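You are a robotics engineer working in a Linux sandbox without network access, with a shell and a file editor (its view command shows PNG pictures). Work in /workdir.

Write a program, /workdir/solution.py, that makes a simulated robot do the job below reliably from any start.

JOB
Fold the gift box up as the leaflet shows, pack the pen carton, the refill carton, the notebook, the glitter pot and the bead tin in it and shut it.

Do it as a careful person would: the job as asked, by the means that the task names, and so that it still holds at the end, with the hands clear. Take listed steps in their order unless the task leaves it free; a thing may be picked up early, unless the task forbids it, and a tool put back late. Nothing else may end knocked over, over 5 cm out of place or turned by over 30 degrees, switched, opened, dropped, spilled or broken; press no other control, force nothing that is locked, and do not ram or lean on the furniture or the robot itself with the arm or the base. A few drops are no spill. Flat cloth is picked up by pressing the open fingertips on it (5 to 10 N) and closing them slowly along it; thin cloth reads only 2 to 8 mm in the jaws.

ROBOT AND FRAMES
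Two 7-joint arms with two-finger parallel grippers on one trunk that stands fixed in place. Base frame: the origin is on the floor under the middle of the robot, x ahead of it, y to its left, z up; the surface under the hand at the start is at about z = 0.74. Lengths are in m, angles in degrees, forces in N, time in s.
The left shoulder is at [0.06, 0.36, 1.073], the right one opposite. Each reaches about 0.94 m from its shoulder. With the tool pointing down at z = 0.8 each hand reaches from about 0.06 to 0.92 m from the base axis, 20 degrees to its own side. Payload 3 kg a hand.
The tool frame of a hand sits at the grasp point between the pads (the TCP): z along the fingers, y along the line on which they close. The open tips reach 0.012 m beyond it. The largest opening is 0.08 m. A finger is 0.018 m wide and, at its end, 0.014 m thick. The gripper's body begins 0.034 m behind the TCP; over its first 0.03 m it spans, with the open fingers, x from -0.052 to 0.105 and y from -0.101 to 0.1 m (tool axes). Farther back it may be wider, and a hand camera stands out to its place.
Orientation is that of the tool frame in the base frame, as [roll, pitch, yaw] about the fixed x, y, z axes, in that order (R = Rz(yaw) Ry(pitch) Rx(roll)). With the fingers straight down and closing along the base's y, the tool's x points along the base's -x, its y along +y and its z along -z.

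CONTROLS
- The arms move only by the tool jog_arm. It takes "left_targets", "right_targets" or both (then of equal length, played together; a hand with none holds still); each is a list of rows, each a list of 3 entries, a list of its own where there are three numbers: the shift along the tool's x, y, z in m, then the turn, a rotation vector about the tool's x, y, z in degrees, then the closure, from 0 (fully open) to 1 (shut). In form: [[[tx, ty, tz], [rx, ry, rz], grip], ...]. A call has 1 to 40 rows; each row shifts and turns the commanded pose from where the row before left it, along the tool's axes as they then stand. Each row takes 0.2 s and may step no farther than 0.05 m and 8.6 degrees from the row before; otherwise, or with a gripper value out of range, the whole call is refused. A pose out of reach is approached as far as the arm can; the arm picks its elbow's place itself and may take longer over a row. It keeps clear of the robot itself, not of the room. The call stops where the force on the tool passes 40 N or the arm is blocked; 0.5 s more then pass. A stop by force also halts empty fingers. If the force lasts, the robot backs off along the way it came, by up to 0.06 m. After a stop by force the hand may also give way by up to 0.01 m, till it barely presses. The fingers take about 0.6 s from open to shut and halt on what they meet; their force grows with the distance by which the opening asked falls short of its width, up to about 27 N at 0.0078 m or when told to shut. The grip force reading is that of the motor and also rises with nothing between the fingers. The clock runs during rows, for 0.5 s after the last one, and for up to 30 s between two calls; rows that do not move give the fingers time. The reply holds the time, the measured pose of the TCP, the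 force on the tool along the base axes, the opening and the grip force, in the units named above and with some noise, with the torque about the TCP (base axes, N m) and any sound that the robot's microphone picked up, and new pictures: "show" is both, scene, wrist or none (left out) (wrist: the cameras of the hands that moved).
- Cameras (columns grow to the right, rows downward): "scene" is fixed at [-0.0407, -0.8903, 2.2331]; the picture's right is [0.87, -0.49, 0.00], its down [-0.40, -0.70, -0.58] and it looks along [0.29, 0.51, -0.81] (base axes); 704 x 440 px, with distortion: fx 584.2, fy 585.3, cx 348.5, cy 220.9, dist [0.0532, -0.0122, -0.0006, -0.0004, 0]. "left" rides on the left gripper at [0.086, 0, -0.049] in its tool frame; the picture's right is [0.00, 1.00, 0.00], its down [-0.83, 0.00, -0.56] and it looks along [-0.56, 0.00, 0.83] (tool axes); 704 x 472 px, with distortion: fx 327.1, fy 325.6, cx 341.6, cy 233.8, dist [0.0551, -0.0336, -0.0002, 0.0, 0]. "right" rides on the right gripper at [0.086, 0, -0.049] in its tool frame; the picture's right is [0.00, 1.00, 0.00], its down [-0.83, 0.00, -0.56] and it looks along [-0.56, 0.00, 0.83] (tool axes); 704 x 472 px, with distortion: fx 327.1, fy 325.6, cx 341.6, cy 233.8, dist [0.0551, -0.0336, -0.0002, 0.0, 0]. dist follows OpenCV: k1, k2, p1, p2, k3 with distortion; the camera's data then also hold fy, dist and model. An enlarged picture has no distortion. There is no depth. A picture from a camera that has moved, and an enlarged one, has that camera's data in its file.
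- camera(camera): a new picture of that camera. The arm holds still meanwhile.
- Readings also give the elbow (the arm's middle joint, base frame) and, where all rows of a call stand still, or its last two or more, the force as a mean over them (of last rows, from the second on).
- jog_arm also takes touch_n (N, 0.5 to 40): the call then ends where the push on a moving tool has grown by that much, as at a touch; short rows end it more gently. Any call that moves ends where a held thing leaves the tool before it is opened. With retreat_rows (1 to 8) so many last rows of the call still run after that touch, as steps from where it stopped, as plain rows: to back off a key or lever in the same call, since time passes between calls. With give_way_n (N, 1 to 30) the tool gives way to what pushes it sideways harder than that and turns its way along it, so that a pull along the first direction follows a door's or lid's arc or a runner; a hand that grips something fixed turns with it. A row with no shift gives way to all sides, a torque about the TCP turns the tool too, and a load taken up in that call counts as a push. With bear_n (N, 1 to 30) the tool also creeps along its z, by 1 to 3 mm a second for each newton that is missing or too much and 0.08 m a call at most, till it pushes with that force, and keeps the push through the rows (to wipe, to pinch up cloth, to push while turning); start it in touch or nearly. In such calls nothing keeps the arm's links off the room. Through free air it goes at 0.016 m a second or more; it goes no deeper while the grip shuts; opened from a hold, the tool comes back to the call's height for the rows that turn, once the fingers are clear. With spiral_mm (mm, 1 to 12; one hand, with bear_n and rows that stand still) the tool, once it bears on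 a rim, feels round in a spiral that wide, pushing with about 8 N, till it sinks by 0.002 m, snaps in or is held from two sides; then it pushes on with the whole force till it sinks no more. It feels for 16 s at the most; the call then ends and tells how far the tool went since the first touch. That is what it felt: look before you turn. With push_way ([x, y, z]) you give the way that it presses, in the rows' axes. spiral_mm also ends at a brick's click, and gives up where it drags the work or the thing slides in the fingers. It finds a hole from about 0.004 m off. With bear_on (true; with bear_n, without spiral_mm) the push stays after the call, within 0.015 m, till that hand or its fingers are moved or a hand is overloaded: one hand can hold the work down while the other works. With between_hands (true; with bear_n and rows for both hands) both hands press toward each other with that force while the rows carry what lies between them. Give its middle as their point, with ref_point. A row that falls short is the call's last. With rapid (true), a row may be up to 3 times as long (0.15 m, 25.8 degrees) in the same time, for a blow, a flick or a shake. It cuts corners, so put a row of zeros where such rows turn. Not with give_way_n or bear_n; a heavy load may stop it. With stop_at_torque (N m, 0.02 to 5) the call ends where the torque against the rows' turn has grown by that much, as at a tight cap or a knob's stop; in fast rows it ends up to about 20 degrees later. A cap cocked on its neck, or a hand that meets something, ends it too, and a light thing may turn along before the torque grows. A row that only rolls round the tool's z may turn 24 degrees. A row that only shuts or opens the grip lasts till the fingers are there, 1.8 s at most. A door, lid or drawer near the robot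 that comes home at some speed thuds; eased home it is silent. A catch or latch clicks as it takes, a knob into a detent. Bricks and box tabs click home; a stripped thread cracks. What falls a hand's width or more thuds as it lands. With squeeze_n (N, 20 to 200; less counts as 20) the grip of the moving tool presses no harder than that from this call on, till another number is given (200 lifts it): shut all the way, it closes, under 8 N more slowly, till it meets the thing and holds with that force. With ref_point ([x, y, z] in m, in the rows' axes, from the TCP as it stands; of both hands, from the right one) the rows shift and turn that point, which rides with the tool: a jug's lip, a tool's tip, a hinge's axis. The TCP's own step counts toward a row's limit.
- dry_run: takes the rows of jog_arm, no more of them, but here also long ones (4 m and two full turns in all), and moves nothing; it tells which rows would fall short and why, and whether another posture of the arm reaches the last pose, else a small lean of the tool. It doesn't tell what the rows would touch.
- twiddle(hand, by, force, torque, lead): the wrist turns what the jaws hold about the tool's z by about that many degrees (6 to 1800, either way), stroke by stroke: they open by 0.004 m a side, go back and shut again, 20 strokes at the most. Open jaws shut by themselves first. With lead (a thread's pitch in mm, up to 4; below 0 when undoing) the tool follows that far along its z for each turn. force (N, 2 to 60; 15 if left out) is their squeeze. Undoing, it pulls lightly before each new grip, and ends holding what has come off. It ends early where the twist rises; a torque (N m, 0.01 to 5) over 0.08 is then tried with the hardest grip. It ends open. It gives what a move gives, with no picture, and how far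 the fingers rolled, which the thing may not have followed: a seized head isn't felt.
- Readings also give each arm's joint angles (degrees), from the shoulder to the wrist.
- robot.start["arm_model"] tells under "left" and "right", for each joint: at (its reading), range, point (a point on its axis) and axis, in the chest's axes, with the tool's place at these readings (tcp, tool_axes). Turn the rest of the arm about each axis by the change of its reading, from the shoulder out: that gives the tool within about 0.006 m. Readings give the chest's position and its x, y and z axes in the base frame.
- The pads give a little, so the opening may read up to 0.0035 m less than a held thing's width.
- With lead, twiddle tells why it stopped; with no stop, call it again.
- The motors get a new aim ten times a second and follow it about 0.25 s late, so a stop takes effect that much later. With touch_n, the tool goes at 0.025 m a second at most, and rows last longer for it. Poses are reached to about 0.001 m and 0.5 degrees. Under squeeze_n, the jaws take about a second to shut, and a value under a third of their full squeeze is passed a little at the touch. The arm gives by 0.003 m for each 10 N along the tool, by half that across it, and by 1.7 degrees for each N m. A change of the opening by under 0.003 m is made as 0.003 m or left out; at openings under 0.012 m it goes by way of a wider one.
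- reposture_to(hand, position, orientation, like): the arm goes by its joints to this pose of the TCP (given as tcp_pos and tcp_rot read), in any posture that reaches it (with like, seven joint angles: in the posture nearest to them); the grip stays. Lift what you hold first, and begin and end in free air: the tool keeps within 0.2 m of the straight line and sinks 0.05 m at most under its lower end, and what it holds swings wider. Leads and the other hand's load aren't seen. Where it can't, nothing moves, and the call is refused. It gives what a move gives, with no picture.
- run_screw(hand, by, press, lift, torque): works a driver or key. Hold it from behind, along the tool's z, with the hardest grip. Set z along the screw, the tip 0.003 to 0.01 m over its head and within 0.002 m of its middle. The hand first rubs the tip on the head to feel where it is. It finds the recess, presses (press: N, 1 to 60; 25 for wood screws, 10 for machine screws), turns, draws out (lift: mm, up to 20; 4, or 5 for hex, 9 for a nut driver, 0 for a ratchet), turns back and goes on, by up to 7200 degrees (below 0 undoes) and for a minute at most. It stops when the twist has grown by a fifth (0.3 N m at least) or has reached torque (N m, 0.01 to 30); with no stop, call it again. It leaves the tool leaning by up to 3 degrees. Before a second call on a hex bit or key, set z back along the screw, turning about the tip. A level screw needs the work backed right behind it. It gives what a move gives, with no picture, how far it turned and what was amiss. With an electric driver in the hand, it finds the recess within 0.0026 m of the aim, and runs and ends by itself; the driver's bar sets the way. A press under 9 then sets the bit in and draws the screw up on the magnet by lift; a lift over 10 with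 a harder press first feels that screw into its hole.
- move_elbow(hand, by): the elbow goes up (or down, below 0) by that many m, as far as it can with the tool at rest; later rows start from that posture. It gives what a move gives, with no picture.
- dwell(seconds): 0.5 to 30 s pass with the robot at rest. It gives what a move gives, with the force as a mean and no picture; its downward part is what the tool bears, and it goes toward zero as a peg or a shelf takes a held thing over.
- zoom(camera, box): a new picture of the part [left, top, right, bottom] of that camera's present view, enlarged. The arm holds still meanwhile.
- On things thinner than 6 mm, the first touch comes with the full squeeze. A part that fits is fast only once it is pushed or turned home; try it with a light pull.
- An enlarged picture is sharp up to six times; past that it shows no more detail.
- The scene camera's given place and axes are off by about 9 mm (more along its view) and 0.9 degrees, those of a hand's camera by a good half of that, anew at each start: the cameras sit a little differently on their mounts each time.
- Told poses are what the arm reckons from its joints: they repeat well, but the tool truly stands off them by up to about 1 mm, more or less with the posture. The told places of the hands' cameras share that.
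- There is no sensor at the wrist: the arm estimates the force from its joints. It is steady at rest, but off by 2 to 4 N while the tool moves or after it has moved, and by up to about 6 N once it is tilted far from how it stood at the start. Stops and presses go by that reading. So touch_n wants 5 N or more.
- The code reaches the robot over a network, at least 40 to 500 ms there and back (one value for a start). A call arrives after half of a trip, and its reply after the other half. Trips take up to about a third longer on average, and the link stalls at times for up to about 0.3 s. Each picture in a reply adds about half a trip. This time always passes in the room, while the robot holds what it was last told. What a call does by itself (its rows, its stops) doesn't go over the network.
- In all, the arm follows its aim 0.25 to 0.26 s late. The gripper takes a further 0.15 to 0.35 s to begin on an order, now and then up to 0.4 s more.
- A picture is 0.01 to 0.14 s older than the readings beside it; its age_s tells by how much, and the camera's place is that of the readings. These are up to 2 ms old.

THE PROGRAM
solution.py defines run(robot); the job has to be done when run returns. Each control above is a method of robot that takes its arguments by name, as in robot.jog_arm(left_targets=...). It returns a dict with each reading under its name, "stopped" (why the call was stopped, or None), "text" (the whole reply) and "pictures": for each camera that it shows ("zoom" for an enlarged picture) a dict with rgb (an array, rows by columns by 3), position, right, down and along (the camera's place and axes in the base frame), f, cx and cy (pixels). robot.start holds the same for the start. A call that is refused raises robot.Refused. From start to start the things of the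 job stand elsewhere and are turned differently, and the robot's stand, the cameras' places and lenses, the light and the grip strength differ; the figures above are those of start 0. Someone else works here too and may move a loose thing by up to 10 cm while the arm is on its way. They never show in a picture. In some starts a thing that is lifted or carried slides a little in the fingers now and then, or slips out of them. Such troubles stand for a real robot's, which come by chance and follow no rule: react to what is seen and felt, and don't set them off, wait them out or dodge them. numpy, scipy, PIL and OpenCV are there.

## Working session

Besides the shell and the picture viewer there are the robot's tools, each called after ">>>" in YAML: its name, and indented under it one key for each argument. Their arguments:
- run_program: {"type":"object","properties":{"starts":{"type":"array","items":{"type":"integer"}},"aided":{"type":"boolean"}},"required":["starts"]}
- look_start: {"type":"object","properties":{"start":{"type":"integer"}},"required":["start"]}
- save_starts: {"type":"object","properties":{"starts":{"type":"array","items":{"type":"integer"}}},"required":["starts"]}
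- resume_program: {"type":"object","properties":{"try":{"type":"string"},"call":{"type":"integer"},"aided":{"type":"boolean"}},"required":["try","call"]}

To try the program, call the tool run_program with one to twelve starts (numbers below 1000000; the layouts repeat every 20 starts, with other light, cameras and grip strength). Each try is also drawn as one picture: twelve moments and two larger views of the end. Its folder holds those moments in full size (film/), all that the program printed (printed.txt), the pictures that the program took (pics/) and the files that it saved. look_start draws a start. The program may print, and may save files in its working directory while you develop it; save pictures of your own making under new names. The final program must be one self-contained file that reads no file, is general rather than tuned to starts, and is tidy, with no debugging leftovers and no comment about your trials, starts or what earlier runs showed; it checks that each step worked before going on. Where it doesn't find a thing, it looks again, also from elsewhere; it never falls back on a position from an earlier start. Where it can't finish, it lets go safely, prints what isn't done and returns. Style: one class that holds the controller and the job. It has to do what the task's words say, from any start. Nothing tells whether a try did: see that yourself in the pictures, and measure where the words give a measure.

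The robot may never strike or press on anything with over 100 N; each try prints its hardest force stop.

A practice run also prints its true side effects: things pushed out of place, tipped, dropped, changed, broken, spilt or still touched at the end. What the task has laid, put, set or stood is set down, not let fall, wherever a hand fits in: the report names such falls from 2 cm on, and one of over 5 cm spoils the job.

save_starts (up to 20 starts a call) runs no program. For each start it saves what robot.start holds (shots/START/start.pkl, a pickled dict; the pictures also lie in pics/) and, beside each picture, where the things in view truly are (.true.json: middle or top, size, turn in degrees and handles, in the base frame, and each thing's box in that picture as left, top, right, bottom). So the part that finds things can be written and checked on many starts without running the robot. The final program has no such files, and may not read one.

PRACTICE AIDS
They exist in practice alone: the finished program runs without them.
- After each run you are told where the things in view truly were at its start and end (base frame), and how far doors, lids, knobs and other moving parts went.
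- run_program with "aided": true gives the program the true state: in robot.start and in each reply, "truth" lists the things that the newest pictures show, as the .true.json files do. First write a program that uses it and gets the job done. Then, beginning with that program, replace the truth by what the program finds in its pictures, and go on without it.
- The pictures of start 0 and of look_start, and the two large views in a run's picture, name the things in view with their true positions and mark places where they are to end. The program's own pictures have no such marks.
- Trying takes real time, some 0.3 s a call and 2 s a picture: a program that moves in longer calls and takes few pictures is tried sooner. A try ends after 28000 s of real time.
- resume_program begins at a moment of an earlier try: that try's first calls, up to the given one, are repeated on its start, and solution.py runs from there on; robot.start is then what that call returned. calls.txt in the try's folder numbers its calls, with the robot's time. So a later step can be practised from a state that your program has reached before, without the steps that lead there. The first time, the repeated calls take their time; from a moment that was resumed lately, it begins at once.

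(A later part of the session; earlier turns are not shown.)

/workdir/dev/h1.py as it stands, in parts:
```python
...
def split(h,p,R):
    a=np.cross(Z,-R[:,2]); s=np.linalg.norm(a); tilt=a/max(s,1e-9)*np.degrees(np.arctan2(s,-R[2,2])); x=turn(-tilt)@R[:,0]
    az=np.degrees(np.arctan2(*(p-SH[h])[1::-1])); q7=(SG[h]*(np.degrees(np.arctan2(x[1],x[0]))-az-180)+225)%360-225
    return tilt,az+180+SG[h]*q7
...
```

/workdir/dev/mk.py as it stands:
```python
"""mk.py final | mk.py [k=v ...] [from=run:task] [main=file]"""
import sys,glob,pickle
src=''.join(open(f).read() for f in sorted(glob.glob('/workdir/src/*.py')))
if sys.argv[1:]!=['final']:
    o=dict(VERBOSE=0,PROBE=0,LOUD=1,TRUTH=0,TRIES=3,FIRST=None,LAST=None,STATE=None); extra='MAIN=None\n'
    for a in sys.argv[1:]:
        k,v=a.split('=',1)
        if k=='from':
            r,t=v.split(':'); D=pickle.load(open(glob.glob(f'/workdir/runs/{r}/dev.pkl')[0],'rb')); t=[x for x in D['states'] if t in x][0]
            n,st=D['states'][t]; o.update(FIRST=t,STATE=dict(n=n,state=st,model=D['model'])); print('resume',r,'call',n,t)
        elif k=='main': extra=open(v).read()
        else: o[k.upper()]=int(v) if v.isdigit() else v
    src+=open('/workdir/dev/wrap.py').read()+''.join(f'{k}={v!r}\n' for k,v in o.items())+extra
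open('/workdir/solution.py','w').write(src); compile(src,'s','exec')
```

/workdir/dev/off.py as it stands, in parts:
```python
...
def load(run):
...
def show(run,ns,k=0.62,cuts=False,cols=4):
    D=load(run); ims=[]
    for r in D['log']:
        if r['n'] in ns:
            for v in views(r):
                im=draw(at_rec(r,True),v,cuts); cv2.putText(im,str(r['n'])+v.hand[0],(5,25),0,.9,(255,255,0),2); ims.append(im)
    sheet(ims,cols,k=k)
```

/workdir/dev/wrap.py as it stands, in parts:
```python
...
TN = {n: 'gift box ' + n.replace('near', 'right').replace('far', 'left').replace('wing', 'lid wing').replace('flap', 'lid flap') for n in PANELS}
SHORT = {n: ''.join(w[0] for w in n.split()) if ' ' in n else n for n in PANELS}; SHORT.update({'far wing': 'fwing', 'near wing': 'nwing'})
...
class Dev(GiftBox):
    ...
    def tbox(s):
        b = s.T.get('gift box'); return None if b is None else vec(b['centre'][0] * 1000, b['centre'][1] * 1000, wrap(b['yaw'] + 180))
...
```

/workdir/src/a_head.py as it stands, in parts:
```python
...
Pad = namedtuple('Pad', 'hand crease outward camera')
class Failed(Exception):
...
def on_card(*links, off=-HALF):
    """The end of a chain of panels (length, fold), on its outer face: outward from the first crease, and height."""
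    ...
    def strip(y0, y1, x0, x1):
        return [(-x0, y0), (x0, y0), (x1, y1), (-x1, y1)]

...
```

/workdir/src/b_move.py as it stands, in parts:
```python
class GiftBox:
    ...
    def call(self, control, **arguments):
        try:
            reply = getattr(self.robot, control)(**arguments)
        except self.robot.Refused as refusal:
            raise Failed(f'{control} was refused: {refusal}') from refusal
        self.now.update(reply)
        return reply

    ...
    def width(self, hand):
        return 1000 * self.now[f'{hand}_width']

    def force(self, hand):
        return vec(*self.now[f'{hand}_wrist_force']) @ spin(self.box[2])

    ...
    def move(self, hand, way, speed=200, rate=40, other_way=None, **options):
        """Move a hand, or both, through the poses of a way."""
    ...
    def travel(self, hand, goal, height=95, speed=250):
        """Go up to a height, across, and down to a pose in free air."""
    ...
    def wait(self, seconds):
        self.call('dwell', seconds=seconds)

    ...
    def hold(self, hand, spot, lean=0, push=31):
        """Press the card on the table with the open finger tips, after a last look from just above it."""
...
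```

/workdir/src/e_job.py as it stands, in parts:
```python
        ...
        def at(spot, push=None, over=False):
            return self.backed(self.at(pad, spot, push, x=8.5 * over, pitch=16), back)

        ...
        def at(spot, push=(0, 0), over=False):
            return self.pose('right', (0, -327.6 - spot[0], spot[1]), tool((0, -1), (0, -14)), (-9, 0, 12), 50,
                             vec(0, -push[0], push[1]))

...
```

```bash
cd /workdir; ls runs/098_start113 runs/098_start113/film; sed -n '294,303p' runs/098_start113/calls.txt | cut -c1-300; python3 - <<'EOF'
import glob,re
for f in sorted(glob.glob('runs/098*/joints.txt')):
    rows=[l.strip().split('|') for l in open(f)]
    last={}
    for r in rows: last[r[0]]=r
    print(f[5:17])
    for t in ('find the card','fold the near side','fold the far side','fold the back ears','fold the front wall','fold the far wing','fold the near wing','fold the flap'):
        if t in last: print('   %-20s L %-28s %-16s R %-32s %s'%(t,last[t][3],last[t][4],last[t][6],last[t][7]))
EOF
```

```text
runs/098_start113:
calls.txt
dev.pkl
film
film.png
joints.txt
log.txt
pics
printed.txt
solution.py

runs/098_start113/film:
00_0s.png
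01_40s.png
02_71s.png
03_104s.png
04_135s.png
05_171s.png
06_216s.png
07_273s.png
08_340s.png
09_449s.png
10_555s.png
11_658s.png
294 565.5 s jog_arm
295 566.5 s jog_arm
296 571.0 s jog_arm
297 573.1 s jog_arm
298 576.3 s jog_arm
299 580.0 s dwell
300 583.7 s jog_arm
301 588.7 s jog_arm
302 590.8 s jog_arm
303 593.0 s jog_arm
098_start100
   find the card        L -14 53 49 91 -34 55 -79      352 372 1218     R 18 2 -4 155 25 16 -67            154 -335 1385
   fold the near side   L -15 57 53 87 -39 59 -80      360 376 1202     R 23 32 -1 130 36 11 -69           281 -268 1295
   fold the far side    L -1 49 38 110 -49 38 -28      343 316 1230     R 16 8 -6 144 24 26 -95            187 -332 1372
   fold the back ears   L 0 51 37 106 -48 40 -29       346 306 1219     R 19 8 -9 144 25 26 -96            186 -329 1372
   fold the front wall  L 9 21 21 121 -12 38 32        241 298 1337     R 8 7 -18 145 25 30 -115           180 -367 1376
   fold the far wing    L 29 66 32 73 -32 42 -30       312 163 1137     R -11 19 3 135 31 29 -119          242 -393 1342
   fold the near wing   L 31 69 31 65 -30 45 -33       311 156 1117     R -125 -16 121 152 63 34 -144      194 -293 1363
   fold the flap        L 16 42 35 96 -23 42 -36       298 237 1259     R -134 -5 114 146 12 32 -29        157 -369 1385
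098_start101
   find the card        L -14 24 47 135 -21 24 -41     248 346 1339     R 20 2 -18 152 25 26 -110          157 -352 1385
   fold the near side   L -23 29 55 133 -33 28 -33     267 377 1325     R 25 27 -5 137 47 16 -113          261 -272 1314
   fold the far side    L 17 44 35 117 -48 33 -7       304 235 1251     R -11 -10 8 168 29 24 -116         85 -352 1398
   fold the back ears   L 12 45 34 115 -45 34 -8       315 253 1247     R -21 0 23 156 24 26 -112          139 -355 1390
   fold the front wall  L 38 12 5 133 -1 33 47         172 261 1362     R -35 3 14 149 15 31 -126          155 -402 1383
   fold the far wing    L 50 63 18 71 -16 39 -26       239 97 1141      R -82 19 54 151 -2 23 -110         144 -500 1355
   fold the near wing   L 46 66 15 64 -12 42 -28       267 112 1124     R -129 -18 116 153 57 38 -156      201 -304 1361
   fold the flap        L 47 62 16 67 -12 44 -26       259 113 1152     R -114 -37 106 145 63 43 -66       219 -202 1310
098_start104
   find the card        L 1 20 42 137 -26 19 -4        227 299 1347     R -3 12 -3 136 15 36 -129          208 -371 1364
   fold the near side   L -3 23 46 136 -33 21 0        241 309 1340     R 6 28 3 135 24 19 -122            280 -329 1312
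   fold the far side    L 17 48 35 109 -45 37 -15      311 229 1233     R -54 -9 51 162 39 28 -122         112 -323 1392
   fold the back ears   L 22 54 33 96 -41 42 -15       317 206 1203     R -38 0 27 155 21 27 -117          143 -376 1388
   fold the front wall  L 36 24 11 116 -7 40 50        213 225 1329     R -51 7 19 145 11 33 -129          154 -435 1376
   fold the far wing    L 47 67 25 67 -24 42 -23       251 101 1127     R -98 32 64 148 -32 29 -89         102 -568 1320
   fold the near wing   L 41 68 22 64 -21 43 -25       279 123 1120     R -103 34 70 154 -42 29 -84        86 -575 1317
   fold the flap        L 42 67 22 64 -21 43 -23       273 118 1122     R -99 47 66 139 -51 41 -83         91 -621 1265
098_start110
   find the card        L -4 38 41 110 -26 36 -42      308 326 1281     R -12 14 6 134 15 32 -107          218 -384 1358
   fold the near side   L -9 41 45 108 -31 38 -40      319 342 1271     R 0 34 7 123 15 20 -94             308 -349 1286
   fold the far side    L 17 58 32 86 -38 46 -29       338 227 1179     R -18 13 12 136 13 30 -103         210 -390 1361
   fold the back ears   L 19 60 31 81 -37 48 -31       339 217 1167     R -14 13 9 137 15 30 -104          210 -385 1361
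   fold the front wall  L 26 33 13 100 -10 46 41       267 236 1292     R -26 16 4 130 13 36 -120          214 -431 1352
   fold the far wing    L 33 69 26 62 -24 45 -34       306 150 1115     R -26 27 18 124 14 31 -108         263 -433 1318
   fold the near wing   L 29 69 24 62 -21 46 -39       322 172 1116     R -55 25 48 143 -7 21 -91          215 -478 1334
   fold the flap        L 30 68 24 64 -21 44 -36       319 166 1120     R -65 38 51 128 -29 33 -82         219 -548 1286
098_start112
   find the card        L -7 54 41 81 -28 56 -76       358 344 1205     R -4 14 11 137 14 24 -74           219 -357 1358
   fold the near side   L -10 56 45 80 -31 57 -76      362 354 1197     R 7 39 6 114 11 20 -63             322 -314 1263
   fold the far side    L 0 46 31 109 -41 35 -34       338 314 1239     R -5 16 17 134 10 27 -84           226 -352 1354
   fold the back ears   L 1 48 31 105 -40 37 -35       341 308 1229     R -3 16 15 134 11 27 -85           226 -348 1354
   fold the front wall  L 13 22 13 119 -8 38 28        243 298 1336     R -17 13 12 136 14 31 -104         211 -390 1361
   fold the far wing    L 29 64 25 72 -23 41 -36       317 171 1142     R -25 28 20 125 13 29 -104         268 -427 1315
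   fold the near wing   L 30 69 26 62 -23 46 -38       320 167 1114     R -63 24 52 148 -9 19 -90          197 -487 1339
   fold the flap        L 31 68 25 65 -23 45 -36       314 162 1121     R -72 38 54 133 -33 31 -79         195 -561 1292
098_start113
   find the card        L -15 44 40 98 -22 50 -89      330 381 1254     R 15 5 5 151 21 15 -57             168 -322 1379
   fold the near side   L -19 50 47 93 -30 55 -87      343 395 1230     R 24 34 1 125 23 11 -54            285 -255 1285
   fold the far side    L 0 46 30 108 -39 35 -40       339 314 1236     R 15 16 -1 133 20 28 -88           221 -317 1353
   fold the back ears   L 0 49 31 104 -39 37 -40       345 313 1226     R 14 16 -1 133 20 28 -88           222 -318 1354
   fold the front wall  L 12 24 12 116 -7 40 23        254 300 1329     R 4 12 -7 138 23 31 -107           207 -359 1364
   fold the far wing    L 27 63 26 75 -24 40 -40       321 178 1150     R -7 25 4 126 28 30 -111           268 -382 1323
   fold the near wing   L 29 67 24 66 -20 44 -40       324 174 1125     R -43 19 39 145 10 20 -103         217 -438 1349
   fold the flap        L 30 66 24 68 -20 43 -38       319 169 1131     R -60 33 46 131 -20 29 -87         221 -522 1305
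098_start114
   find the card        L -6 48 37 89 -23 48 -64       344 342 1231     R -13 22 14 123 8 32 -87           255 -385 1333
   fold the near side   L -9 53 43 86 -30 51 -61       354 351 1213     R 0 44 10 105 4 27 -74             337 -341 1242
   fold the far side    L 6 47 31 108 -40 35 -30       333 288 1237     R -22 12 29 141 8 26 -88           205 -376 1364
   fold the back ears   L 9 48 31 105 -40 37 -27       334 271 1228     R -16 9 21 144 15 26 -96           192 -367 1371
   fold the front wall  L 24 20 9 121 -5 38 35         225 270 1340     R -30 10 15 141 14 31 -114         187 -408 1370
   fold the far wing    L 39 68 23 63 -20 44 -31       287 129 1118     R -37 25 25 130 10 30 -111         240 -456 1327
   fold the near wing   L 29 66 22 66 -18 43 -40       322 172 1128     R -72 39 60 141 -40 27 -67         196 -557 1293
   fold the flap        L 31 65 22 68 -18 42 -38       316 168 1135     R -72 45 58 128 -42 37 -73         205 -582 1261
098_start115
   find the card        L -18 6 59 156 0 12 -38        156 316 1382     R 26 0 -20 156 22 26 -116          141 -352 1389
   fold the near side   L -37 17 71 153 -34 16 -14     203 372 1366     R 32 24 -5 143 53 15 -125          238 -255 1325
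   fold the far side    L 15 44 38 119 -51 33 -3       304 240 1254     R -11 -13 10 172 31 24 -117        67 -347 1399
   fold the back ears   L 21 54 37 99 -46 43 -2        317 205 1204     R -53 1 41 154 18 29 -124          144 -383 1388
   fold the front wall  L 41 10 8 128 -2 41 57         156 260 1369     R -45 -6 40 158 9 26 -109          118 -343 1394
098_start118
   find the card        L -5 46 38 94 -23 47 -67       336 334 1245     R -3 10 5 142 20 25 -90            199 -361 1368
   fold the near side   L -8 48 43 94 -28 48 -65       342 347 1236     R 8 35 3 123 21 17 -80             306 -317 1283
   fold the far side    L 16 49 29 103 -37 37 -25      322 242 1226     R -14 7 12 146 18 27 -104          180 -370 1376
   fold the back ears   L 19 56 30 89 -36 44 -29       332 221 1188     R -11 9 6 143 18 29 -106           190 -375 1371
   fold the front wall  L 30 29 10 107 -7 43 40        247 234 1308     R -24 12 1 137 16 34 -122          195 -420 1363
   fold the far wing    L 36 67 23 65 -20 43 -34       299 145 1126     R -25 26 16 126 16 31 -111         259 -427 1322
   fold the near wing   L 32 68 21 61 -18 45 -37       315 160 1115     R -55 23 46 143 -4 22 -97          211 -475 1339
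   fold the flap        L 34 68 21 63 -18 44 -35       310 154 1119     R -65 37 50 128 -27 33 -86         216 -546 1290
098_start119
   find the card        L -18 10 63 154 -11 13 -29     170 319 1377     R 32 -13 -38 170 3 22 -104         78 -409 1395
   fold the near side   L -31 18 71 152 -35 17 -13     206 357 1364     R 68 26 -38 150 83 25 -143         181 -194 1325
   fold the far side    L 20 38 32 126 -46 27 4        278 230 1277     R 23 -13 -27 171 9 22 -106         72 -397 1397
   fold the back ears   L 28 54 32 94 -39 43 -4        300 178 1197     R -63 1 46 153 17 30 -127          142 -390 1388
   fold the front wall  L 45 23 8 116 -5 40 63         191 206 1330     R -75 14 39 138 -3 36 -128         146 -485 1362
   fold the far wing    L 50 66 22 66 -22 41 -19       240 93 1127      R -91 24 59 149 -16 26 -105        126 -532 1343
   fold the near wing   L 44 68 21 63 -20 43 -21       269 114 1118     R -129 -18 114 153 56 39 -159      203 -307 1362
   fold the flap        L 46 68 20 62 -20 43 -20       262 108 1118     R -141 -35 117 137 60 51 -163      271 -283 1308
```

```bash
cd /workdir; python3 - <<'EOF'
import glob,re
for f in sorted(glob.glob('runs/09[178]*/joints.txt')):
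    rows=[l.strip().split('|') for l in open(f) if l.startswith('fold the front wall')]
    print(f[5:17],[ (r[1],r[5],r[8]) for r in rows if r[2]=='l' and int(r[5].split()[2])>14][:4])
EOF
python3 -c "
import pickle;S=pickle.load(open('/workdir/shots/8/start.pkl','rb'));print(S['arm_model']['right'])"; grep -h "!" runs/098*/log.txt | cut -c1-110 | sed 's/[0-9]\+/N/g' | sort | uniq -c | sort -rn
```

```text
097_start80/ [('412', '-0 -15 25', '2 2 32'), ('414', '-3 -10 23', '1 7 30')]
097_start81/ []
097_start84/ []
097_start86/ [('302', '-1 -3 30', '2 2 29')]
097_start89/ []
097_start91/ [('306', '-3 -9 26', '4 2 28')]
097_start92/ [('225', '-0 -16 27', '5 3 28'), ('227', '-1 -11 26', '4 7 28')]
097_start93/ [('256', '-1 -10 23', '1 1 27')]
097_start95/ []
097_start99/ []
098_start100 [('178', '-1 -15 29', '2 -1 29'), ('179', '-0 -11 28', '2 4 29')]
098_start101 [('177', '2 -13 27', '2 -0 29'), ('178', '-4 -8 29', '2 6 28')]
098_start104 [('189', '1 -11 25', '0 0 31')]
098_start110 [('156', '-2 -6 30', '2 -1 31')]
098_start112 [('166', '-1 -12 26', '1 1 30'), ('167', '-2 -7 25', '3 6 27')]
098_start113 [('178', '-1 -7 26', '-0 1 30')]
098_start114 [('189', '-2 -18 26', '2 4 28'), ('190', '-0 -13 27', '0 8 28')]
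098_start115 [('177', '-1 -12 28', '4 -1 32'), ('197', '-2 10 21', '4 -2 33'), ('217', '-2 14 30', '3 -2 28')]
098_start118 [('177', '0 -11 25', '3 -1 29'), ('178', '-5 -6 26', '5 3 27')]
098_start119 [('167', '1 -8 23', '1 -2 31')]
{'at': [31.28, 15.68, 4.51, 99.69, -1.33, 64.64, 36.19], 'range': [[-164.0, 164.0], [-99.0, 99.0], [-164.0, 164.0], [6.0, 174.0], [-164.0, 164.0], [-33.0, 179.0], [-209.0, 119.0]], 'point': [[0.06, -0.36, 0.0], [0.06, -0.36, 0.0], [0.133, -0.3156, 0.3042], [0.1973, -0.269, 0.282], [0.507, -0.0447, 0.1923], [0.507, -0.0447, 0.1923], [0.5781, 0.0073, 0.0854]], 'axis': [[0.0, 0.0, 1.0], [-0.5192, 0.8547, 0.0], [0.2311, 0.1404, 0.9628], [-0.5823, 0.8127, 0.0213], [0.7294, 0.5339, -0.4277], [-0.5905, 0.807, 0.0002], [0.0004, 0.0006, -1.0]], 'slides': [False, False, False, False, False, False, False], 'tcp': [0.5781, 0.0074, -0.0146], 'tool_axes': [[-1.0, 0.0, -0.0004], [0.0, 1.0, 0.0006], [0.0004, 0.0006, -1.0]]}
     15   ! N ["stopped in row N (left hand): the force on the tool changed by as much as was asked; the commanded 
      9   ! N ['left hand out of reach, approached as far as the arm can: row N (row N: the arm would meet the other
      9   ! N ['heard: click, click']
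      3   ! N ['stopped in row N (left hand): the force on the tool passed its limit at N N (the readings are from
      3   ! N ['right hand out of reach, approached as far as the arm can: row N (row N: the arm would meet the ot
      3   ! N ["stopped in row N (left hand): the force on the tool changed by as much as was asked; the commanded p
      2   ! N ['stopped in row N (right hand): the force on the tool passed its limit at N N (the readings are fro
      2   ! N ['stopped in row N (left hand): the force on the tool passed its limit at N N (the readings are from 
      1   ! N ['stopped in row N (right hand): the force on the tool passed its limit at N N (the readings are from
```

```bash
cd /workdir; for s in 119 100 104; do echo $s; grep "near wing" runs/098_start$s/joints.txt | awk -F'|' '$3=="r"{print $2,$7,"|",$8}' | tail -12; done; grep -n "place near wing" runs/098*/log.txt | cut -c1-130
```

```text
119
230 -94 15 72 149 -12 30 -103 | 129 -476 1370
239 -150 -20 153 158 82 8 -165 | 236 -304 1343
242 -149 -21 152 157 83 9 -166 | 237 -298 1340
243 -141 -25 146 156 89 13 -169 | 243 -274 1330
244 -132 -28 137 155 90 18 -168 | 239 -247 1321
245 -138 -27 131 155 84 35 -173 | 244 -279 1330
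246 -137 -27 130 154 80 37 -178 | 244 -275 1329
247 -133 -23 126 155 74 36 -174 | 226 -283 1344
248 -132 -17 119 158 65 35 -171 | 204 -307 1361
258 -136 -27 130 155 78 37 -173 | 242 -275 1330
259 -136 -30 129 146 71 41 -163 | 253 -264 1319
261 -129 -18 114 153 56 39 -159 | 203 -307 1362
100
262 -127 -16 129 156 74 29 -154 | 195 -289 1361
265 -139 -22 154 154 72 9 -133 | 226 -263 1336
268 -137 -23 152 154 74 9 -134 | 226 -258 1334
269 -131 -26 147 153 79 13 -138 | 227 -238 1325
270 -123 -29 140 152 83 17 -139 | 221 -212 1316
271 -129 -27 135 152 93 32 -158 | 229 -244 1328
272 -128 -27 135 151 88 34 -162 | 229 -241 1326
273 -127 -23 132 152 82 32 -158 | 215 -256 1341
274 -125 -17 127 156 74 30 -155 | 195 -284 1360
284 -129 -26 135 152 86 34 -157 | 228 -246 1328
285 -131 -31 133 142 77 39 -148 | 246 -241 1314
287 -125 -16 121 152 63 34 -144 | 194 -293 1363
104
318 -100 31 63 160 -46 20 -87 | 97 -565 1325
321 -61 23 32 156 -82 11 -34 | 188 -502 1336
324 -61 23 32 156 -82 11 -34 | 190 -504 1334
325 -60 25 31 155 -85 11 -32 | 196 -510 1329
326 -59 25 31 155 -85 11 -31 | 197 -510 1329
327 -81 34 43 157 -61 10 -65 | 150 -575 1300
328 -84 36 47 156 -60 15 -75 | 142 -584 1294
329 -90 34 55 157 -55 18 -78 | 128 -579 1306
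330 -102 33 64 159 -49 22 -85 | 90 -575 1317
340 -84 34 47 157 -56 15 -73 | 144 -578 1301
341 -81 40 53 147 -50 23 -74 | 163 -588 1283
343 -103 34 70 154 -42 29 -84 | 86 -575 1317
runs/098_start100/log.txt:46:  place near wing [540.2 -85.1  -7.6] [0.] -> [540.2 -85.1  -7.6] [0.]
runs/098_start101/log.txt:50:  place near wing [ 420.7 -168.2   -6.3] [51.4] -> [ 473.  -128.6   -0.4] [0.]
runs/098_start104/log.txt:58:  place near wing [ 425.3 -174.7   -6.8] [50.5] -> [ 476.1 -125.    -0.2] [0.]
runs/098_start110/log.txt:44:  place near wing [570.3 -81.1  -3.2] [3.7] -> [592.7 -31.   -2.6] [0.]
runs/098_start112/log.txt:42:  place near wing [579.7 -46.4  -4. ] [0.] -> [579.7 -46.4  -4. ] [0.]
runs/098_start113/log.txt:46:  place near wing [589.2 -37.9  -7.4] [4.2] -> [592.4 -29.1  -3.3] [0.]
runs/098_start114/log.txt:48:  place near wing [ 529.9 -112.6   -2.6] [39.3] -> [589.9 -23.7  -2.8] [0.]
runs/098_start118/log.txt:48:  place near wing [558.2 -83.3  -2.9] [13.] -> [579.7 -43.9  -0.6] [0.]
runs/098_start119/log.txt:46:  place near wing [ 400.9 -182.8   -3.3] [48.8] -> [ 450.7 -142.4    2.3] [0.]
```

```bash
cd /workdir; ls runs/098_start113/pics | sed -n '1,400p' | tail -42 | tr '\n' ' '; cat tmp/mont.py; cat dev/off.py
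```

```text
330_right.json 330_right.png 333_left.json 333_left.png 334_right.json 334_right.png 348_left.json 348_left.png 349_right.json 349_right.png 350_left.json 350_left.png 351_right.json 351_right.png 353_left.json 353_left.png 354_right.json 354_right.png 362_left.json 362_left.png 363_right.json 363_right.png 364_left.json 364_left.png 365_right.json 365_right.png 368_left.json 368_left.png 369_right.json 369_right.png 377_left.json 377_left.png 378_right.json 378_right.png 379_left.json 379_left.png 380_right.json 380_right.png 382_left.json 382_left.png 383_right.json 383_right.png import sys
from PIL import Image, ImageDraw
def mont(files,out,cols=2,scale=1.0,labels=None):
    ims=[Image.open(f).convert('RGB') if isinstance(f,str) else f for f in files]
    ims=[i.resize((int(i.width*scale),int(i.height*scale)),Image.LANCZOS) for i in ims]
    w=max(i.width for i in ims);h=max(i.height for i in ims)
    rows=(len(ims)+cols-1)//cols
    M=Image.new('RGB',(w*cols,h*rows))
    for k,i in enumerate(ims):
        M.paste(i,((k%cols)*w,(k//cols)*h))
        ImageDraw.Draw(M).text(((k%cols)*w+4,(k//cols)*h+4),labels[k] if labels else str(files[k])[-30:],fill=(255,255,0))
    M.save(out)
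if __name__=='__main__':
    mont(sys.argv[4:],sys.argv[1],int(sys.argv[2]),float(sys.argv[3]))
import json,glob,sys,time
from PIL import Image
import os,pickle
src=''.join(open(f).read() for f in sorted(glob.glob('/workdir/src/*.py')))+'''
class G(GiftBox):
    def __init__(s): s.mount={h:np.zeros(6) for h in HANDS}; s.angle={n:0. for n in PANELS}; s.held=None; s.white=np.ones(3,np.float32)
'''
exec(src); np.set_printoptions(precision=2,suppress=True,linewidth=200)
def pic(f,width=80):
    k=json.load(open(f.replace('.png','.json'))); k['rgb']=np.array(Image.open(f).convert('RGB'))
    A=np.array([k['right'],k['down'],k['along']]).T; C=np.array([[0,1,0],[-.827,0,-.562],[-.562,0,.827]]).T; R=A@C.T
    return G.develop('left' if 'left' in f.split('/')[-1] else 'right',k,(1000*np.array(k['position'])-TABLE*UP-R@vec(86,0,-49),R),width,(vec(0,0,5000),np.eye(3)))
def draw(g,v,cuts=False,k=1):
    im=cv2.resize(v.picture['rgb'],None,fx=k,fy=k,interpolation=cv2.INTER_CUBIC); e=g.outline(v,cuts=cuts); sh,w=g.snap(e,1.5)
    for p,q in zip(e.uv,w): cv2.circle(im,tuple(int(x) for x in np.round((p+.5)*k-.5)),1,(0,160,0) if q>.4 else (0,0,255),-1)
    return im
def sheet(ims,cols,f='/workdir/tmp/m.png',k=1):
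    ims=ims+[ims[0]*0]*(-len(ims)%cols); im=np.vstack([np.hstack(ims[i:i+cols]) for i in range(0,len(ims),cols)])
    Image.fromarray(cv2.resize(im,None,fx=k,fy=k,interpolation=cv2.INTER_AREA)).save(f)
def load(run):
    d=glob.glob(f'/workdir/runs/{run}')[0]; D=pickle.load(open(d+'/dev.pkl','rb'))
    P=[(f,json.load(open(f))) for f in sorted(glob.glob(d+'/pics/*.json')) if 'true' not in f and ('left' in f or 'right' in f)]
    i=0
    for r in D['log']:
        r['files']=[]
        for pos,hand,pose,w in r['views']:
            j=[k for k in range(i,len(P)) if hand in P[k][0].split('/')[-1] and np.abs(np.subtract(P[k][1]['position'],pos)).max()<2e-5]
            j=j[0]; r['files'].append(P[j][0]); i=j+1
    return D
def views(r):
    out=[]
    for i,(f,(pos,hand,pose,w)) in enumerate(zip(r['files'],r['views'])):
        k=json.load(open(f)); k['rgb']=np.array(Image.open(f.replace('.json','.png')).convert('RGB')); out.append(G.develop(hand,k,pose,w,r['views'][1-i][2]))
    return out
def at_rec(r,after=False):
    g=G(); g.mount=dict(r['mount']); g.held=r['held']; g.box=r['box' if after else 'box0'].copy(); g.angle=dict(r['angle' if after else 'angle0']); return g
def show(run,ns,k=0.62,cuts=False,cols=4):
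    D=load(run); ims=[]
    for r in D['log']:
        if r['n'] in ns:
            for v in views(r):
                im=draw(at_rec(r,True),v,cuts); cv2.putText(im,str(r['n'])+v.hand[0],(5,25),0,.9,(255,255,0),2); ims.append(im)
    sheet(ims,cols,k=k)
```

```bash
cd /workdir; python3 - <<'EOF'
exec(open('dev/off.py').read())
show('098_start113',[288,292,306,311],k=0.6)
EOF
```

```text
(no output)
```

View /workdir/tmp/m.png

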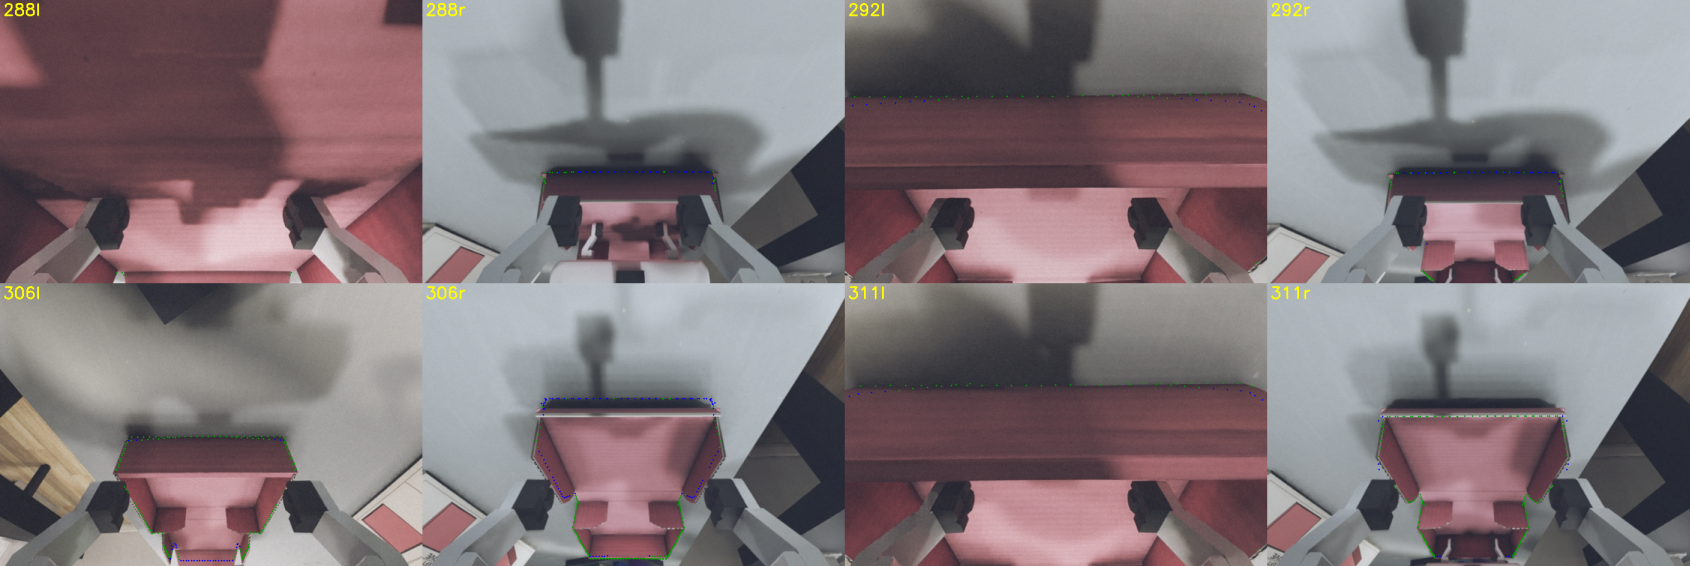

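```bash
cd /workdir; cat > tmp/m_lid.py <<'EOF'
def MAIN(d):
    d.task='raise'
    self=d
    pad, flap = Pad('right', (0, -96.5), (0, -1), (-1, 0)), self.angle['flap']
    self.hold('left', (0, 50), push=18)
    def pinch(total, opening, above=0):
        fold = min(total / 2, 22)
        spot = on_card((48, total - fold), (183.1, fold), (22 + above, flap), off=0)
        return self.at(pad, spot, opening=opening, y=0, lean=90 - total - flap)
    def rep(t):
        r=d.call('camera',camera='right'); d.call('camera',camera='left'); d.call('camera',camera='scene')
        print(t,'w%.2f'%d.width('right'),'ff',d.now['right_finger_force'],d.force('right'),d.force('left'),{SHORT[n]:round(d.T[TN[n]]['now'],1) for n in ('back wall','lid','flap')},[d.n-d.fresh[TN[n]] for n in ('back wall','lid','flap')],d.tbox())
    self.travel('right', pinch(0, 30)); rep('open')
    self.move('right', [pinch(0, 0)] * 4); rep('shut')
    for a in range(4,49,8):
        self.move('right', [pinch(a, 0),pinch(a+4,0)], 100); rep(a+4)
    self.wait(3)
    self.move('right', [pinch(total, 0) for total in (40, 32, 24, 18)] + [pinch(18, 40)] * 3 + [pinch(18, 40, 40)], 100); rep('let go')
EOF
python3 dev/mk.py truth=0 loud=0 "from=098_start113:raise the lid" main=tmp/m_lid.py
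```

```text
resume 098_start113 call 288 raise the lid
```

>>> resume_program:
  try: "098_start113"
  call: 288
  aided: true

```text
start 113: the program ran to its end; ended at 597 s after 44 calls; force stops 0; side effects: gift box is still touched; picture: runs/099_start113/film.png
truly, at the start (base frame, m): gift box middle [0.584, -0.045, 0.741], turned 148.0 degrees; pen carton middle [0.555, 0.315, 0.768], turned 116.0 degrees; gift box inside top [0.583, -0.046, 0.743], turned 148.0 degrees; refill carton middle [0.61, 0.333, 0.766], turned 119.0 degrees; notebook middle [0.71, 0.343, 0.766], turned 122.0 degrees; glitter pot middle [0.644, 0.414, 0.767], turned 118.0 degrees; bead tin middle [0.71, 0.449, 0.767], turned 118.0 degrees; gift box right side middle [0.485, 0.016, 0.741], turned to 0.0 degrees (shut 90.0, open 0.0); gift box right back ear middle [0.422, -0.087, 0.741], turned to 0.0 degrees (shut 90.0, open 0.0); gift box back wall middle [0.521, -0.148, 0.741], turned to -0.0 degrees (shut 90.0, open 0.0); gift box right front ear middle [0.549, 0.12, 0.741], turned to -0.0 degrees (shut 90.0, open 0.0); gift box right lid wing middle [0.368, -0.194, 0.741], turned to 0.0 degrees (shut 90.0, open 0.0); gift box front wall middle [0.647, 0.058, 0.741], turned to -0.0 degrees (shut 90.0, open 0.0); gift box lid middle [0.46, -0.246, 0.741], turned to -0.0 degrees (shut 90.0, open 0.0); gift box left side middle [0.682, -0.106, 0.741], turned to -0.0 degrees (shut 90.0, open 0.0); gift box left back ear middle [0.619, -0.208, 0.741], turned to 0.0 degrees (shut 90.0, open 0.0)
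truly, at the end (base frame, m): gift box middle [0.585, -0.024, 0.741], turned 178.0 degrees; gift box inner wall middle [0.589, 0.066, 0.766], turned to 91.5 degrees (shut 90.0, open 0.0); gift box front wall middle [0.589, 0.073, 0.766], turned to 89.4 degrees (shut 90.0, open 0.0); gift box wall top middle [0.589, 0.07, 0.79], turned to 87.7 degrees (shut 90.0, open 0.0); gift box lid flap middle [0.572, -0.352, 0.804], turned to 64.1 degrees (shut 90.0, open 0.0); gift box left side middle [0.677, -0.027, 0.766], turned to 89.1 degrees (shut 90.0, open 0.0); gift box right side middle [0.493, -0.02, 0.766], turned to 89.4 degrees (shut 90.0, open 0.0); gift box lid middle [0.576, -0.257, 0.767], turned to 2.8 degrees (shut 90.0, open 0.0); gift box right back ear middle [0.517, -0.115, 0.766], turned to 88.1 degrees (shut 90.0, open 0.0); gift box left back ear middle [0.646, -0.122, 0.766], turned to 84.0 degrees (shut 90.0, open 0.0); gift box right lid wing middle [0.489, -0.253, 0.786], turned to 89.9 degrees (shut 90.0, open 0.0); gift box left lid wing middle [0.663, -0.26, 0.786], turned to 90.2 degrees (shut 90.0, open 0.0); gift box back wall middle [0.58, -0.144, 0.745], turned to 8.5 degrees (shut 90.0, open 0.0); gift box leaflet middle [0.964, -0.013, 0.873], turned -89.0 degrees
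truly, parts that move: gift box right side turns from 90 (shut) to 0 (open) degrees: 0 at the start, 0 to 145.5 on the way, 89.4 at the end; gift box right back ear turns from 90 (shut) to 0 (open) degrees: 0 at the start, -25.8 to 153.6 on the way, 88.1 at the end; gift box back wall turns from 90 (shut) to 0 (open) degrees: -0 at the start, -0.2 to 30.2 on the way, 8.5 at the end; gift box right front ear turns from 90 (shut) to 0 (open) degrees: -0 at the start, -25.9 to 154.4 on the way, 89.6 at the end; gift box right lid wing turns from 90 (shut) to 0 (open) degrees: 0 at the start, 0 to 153.9 on the way, 89.9 at the end; gift box front wall turns from 90 (shut) to 0 (open) degrees: -0 at the start, -0 to 89.7 on the way, 89.4 at the end; gift box lid turns from 90 (shut) to 0 (open) degrees: -0 at the start, -0.2 to 16.6 on the way, 2.8 at the end; gift box left side turns from 90 (shut) to 0 (open) degrees: -0 at the start, -0 to 146.1 on the way, 89.1 at the end
open w30.00 ff 0.1 [-1.6 -1.3  0.1] [ 3.   0.3 19.7] {'bw': 0.0, 'lid': -0.0, 'flap': 66.2} [0, 0, 0] [585. -24.  -2.]
shut w2.70 ff 38.7 [-3.3  0.5  0.4] [ 3.4  0.5 19.5] {'bw': 0.0, 'lid': -0.0, 'flap': 62.8} [0, 0, 0] [585. -24.  -2.]
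8 w2.70 ff 39.2 [-4.3  0.2 -1.2] [ 3.7 -0.3 18.6] {'bw': 4.3, 'lid': 3.5, 'flap': 63.1} [0, 0, 0] [585. -24.  -2.]
16 w2.70 ff 39.2 [-0.9  3.1 -1. ] [ 3.2 -0.1 19.3] {'bw': 8.8, 'lid': 6.9, 'flap': 63.3} [0, 0, 0] [585. -24.  -2.]
24 w2.70 ff 39.1 [-4.5 -1.9 -2.8] [ 3.3 -0.8 19.1] {'bw': 13.0, 'lid': 10.6, 'flap': 63.2} [0, 0, 0] [585. -24.  -2.]
32 w2.70 ff 39.0 [-2.  -0.8 -0.9] [ 2.7 -0.1 19.5] {'bw': 18.0, 'lid': 13.3, 'flap': 63.5} [0, 0, 0] [585. -24.  -2.]
40 w2.70 ff 39.2 [-1.4 -3.4 -0.9] [ 2.8 -0.4 19.2] {'bw': 24.4, 'lid': 14.4, 'flap': 64.4} [0, 0, 0] [585. -24.  -2.]
48 w2.70 ff 39.1 [-2.  -3.3  0. ] [ 3.  -0.3 19.3] {'bw': 30.2, 'lid': 16.6, 'flap': 64.8} [0, 0, 0] [585. -24.  -2.]
let go w39.80 ff 0.0 [-2.2 -1.1 -1.2] [ 3.   0.6 18.9] {'bw': 8.5, 'lid': 2.8, 'flap': 64.1} [0, 0, 0] [585. -24.  -2.]
end 102 MB 332 596 rt 97
```

```bash
cd /workdir; cat > tmp/m_lid2.py <<'EOF'
def MAIN(d):
    d.task='raise'
    print(d.robot.start['text'][:700])
    def rep(t):
        r=d.call('camera',camera='right'); d.call('camera',camera='left'); d.call('camera',camera='scene')
        print(t,'w%.2f'%d.width('right'),'ff',d.now['right_finger_force'],d.force('right'),d.force('left'),{SHORT[n]:round(d.T[TN[n]]['now'],1) for n in ('back wall','lid','flap') if TN[n] in d.T},d.tbox())
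    rep('now')
EOF
python3 dev/mk.py truth=0 loud=0 "from=098_start113:raise the lid" main=tmp/m_lid2.py
```

```text
resume 098_start113 call 288 raise the lid
```

>>> resume_program:
  try: "098_start113"
  call: 298
  aided: true

```text
start 113: the program ran to its end; ended at 577 s after 3 calls; force stops 0; side effects: gift box is still touched; gift box flap is still touched; picture: runs/100_start113/film.png
truly, at the start (base frame, m): gift box middle [0.584, -0.045, 0.741], turned 148.0 degrees; pen carton middle [0.555, 0.315, 0.768], turned 116.0 degrees; gift box inside top [0.583, -0.046, 0.743], turned 148.0 degrees; refill carton middle [0.61, 0.333, 0.766], turned 119.0 degrees; notebook middle [0.71, 0.343, 0.766], turned 122.0 degrees; glitter pot middle [0.644, 0.414, 0.767], turned 118.0 degrees; bead tin middle [0.71, 0.449, 0.767], turned 118.0 degrees; gift box right side middle [0.485, 0.016, 0.741], turned to 0.0 degrees (shut 90.0, open 0.0); gift box right back ear middle [0.422, -0.087, 0.741], turned to 0.0 degrees (shut 90.0, open 0.0); gift box back wall middle [0.521, -0.148, 0.741], turned to -0.0 degrees (shut 90.0, open 0.0); gift box right front ear middle [0.549, 0.12, 0.741], turned to -0.0 degrees (shut 90.0, open 0.0); gift box right lid wing middle [0.368, -0.194, 0.741], turned to 0.0 degrees (shut 90.0, open 0.0); gift box front wall middle [0.647, 0.058, 0.741], turned to -0.0 degrees (shut 90.0, open 0.0); gift box lid middle [0.46, -0.246, 0.741], turned to -0.0 degrees (shut 90.0, open 0.0); gift box left side middle [0.682, -0.106, 0.741], turned to -0.0 degrees (shut 90.0, open 0.0); gift box left back ear middle [0.619, -0.208, 0.741], turned to 0.0 degrees (shut 90.0, open 0.0)
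truly, at the end (base frame, m): gift box middle [0.585, -0.024, 0.741], turned 178.0 degrees; pen carton middle [0.555, 0.315, 0.768], turned 116.0 degrees; gift box inside top [0.585, -0.026, 0.743], turned 178.0 degrees; gift box lid flap middle [0.575, -0.281, 0.917], turned to 65.4 degrees (shut 90.0, open 0.0); gift box inner wall middle [0.589, 0.066, 0.766], turned to 91.5 degrees (shut 90.0, open 0.0); gift box front wall middle [0.589, 0.073, 0.766], turned to 89.4 degrees (shut 90.0, open 0.0); gift box wall top middle [0.589, 0.069, 0.79], turned to 87.7 degrees (shut 90.0, open 0.0); gift box left side middle [0.677, -0.028, 0.766], turned to 89.1 degrees (shut 90.0, open 0.0); gift box right side middle [0.494, -0.02, 0.766], turned to 89.4 degrees (shut 90.0, open 0.0); gift box lid middle [0.577, -0.225, 0.833], turned to 14.2 degrees (shut 90.0, open 0.0); gift box left lid wing middle [0.665, -0.217, 0.848], turned to 90.3 degrees (shut 90.0, open 0.0); gift box right lid wing middle [0.491, -0.21, 0.848], turned to 90.0 degrees (shut 90.0, open 0.0); gift box right back ear middle [0.517, -0.115, 0.766], turned to 88.1 degrees (shut 90.0, open 0.0); gift box left back ear middle [0.646, -0.123, 0.766], turned to 84.0 degrees (shut 90.0, open 0.0); gift box back wall middle [0.581, -0.141, 0.754], turned to 32.0 degrees (shut 90.0, open 0.0); order board middle [0.648, 0.364, 0.749], turned 118.0 degrees
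truly, parts that move: gift box right side turns from 90 (shut) to 0 (open) degrees: 0 at the start, 0 to 89.4 on the way, 89.4 at the end; gift box right back ear turns from 90 (shut) to 0 (open) degrees: 0 at the start, 0 to 88.2 on the way, 88.1 at the end; gift box back wall turns from 90 (shut) to 0 (open) degrees: -0 at the start, -0.1 to 32 on the way, 32 at the end; gift box right front ear turns from 90 (shut) to 0 (open) degrees: -0 at the start, -0 to -0 on the way, -0 at the end; gift box right lid wing turns from 90 (shut) to 0 (open) degrees: 0 at the start, 0 to 90 on the way, 90 at the end; gift box front wall turns from 90 (shut) to 0 (open) degrees: -0 at the start, -0 to 89.4 on the way, 89.4 at the end; gift box lid turns from 90 (shut) to 0 (open) degrees: -0 at the start, -0 to 14.2 on the way, 14.2 at the end; gift box left side turns from 90 (shut) to 0 (open) degrees: -0 at the start, -0 to 89.1 on the way, 89.1 at the end
time_s: 576.3
left_tcp_pos: [0.5887, 0.0245, 0.7554]
left_tcp_rot: [-180.0, 0.3, 87.3]
left_wrist_force: [2.1, -0.8, 17.9]
left_moment: [0.03, 0.23, 0.0]
left_width: 0.08
left_finger_force: 0.1
left_joint angles: [11.5, 45.0, 20.8, 106.5, -26.8, 33.2, -43.3]
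left_elbow: [0.3269, 0.2759, 1.2421]
right_tcp_pos: [0.5755, -0.2762, 0.9305]
right_tcp_rot: [-158.6, 0.0, 177.3]
right_wrist_force: [-3.6, -2.8, -1.2]
right_moment: [-0.02, -0.18, 0.27]
right_width: 0.0027
right_finger_force: 39.3
right_joint angles: [-5.4, 11.4, 20.5, 126.3, -30.6, 54.0, 38.2]
right_elbow: [0.2, -0.344, 1.3672]
right joints allow a turn about the tool's z of: [80.0, -250.0]
chest position: [-0.0002, -0.0002, 1.073]
che
now w2.70 ff 39.3 [-3.5 -3.  -1.2] [ 2.1 -0.7 17.9] {'bw': 32.0, 'lid': 14.2, 'flap': 65.4} [585. -24.  -2.]
end 87 MB 291 576 rt 5
```

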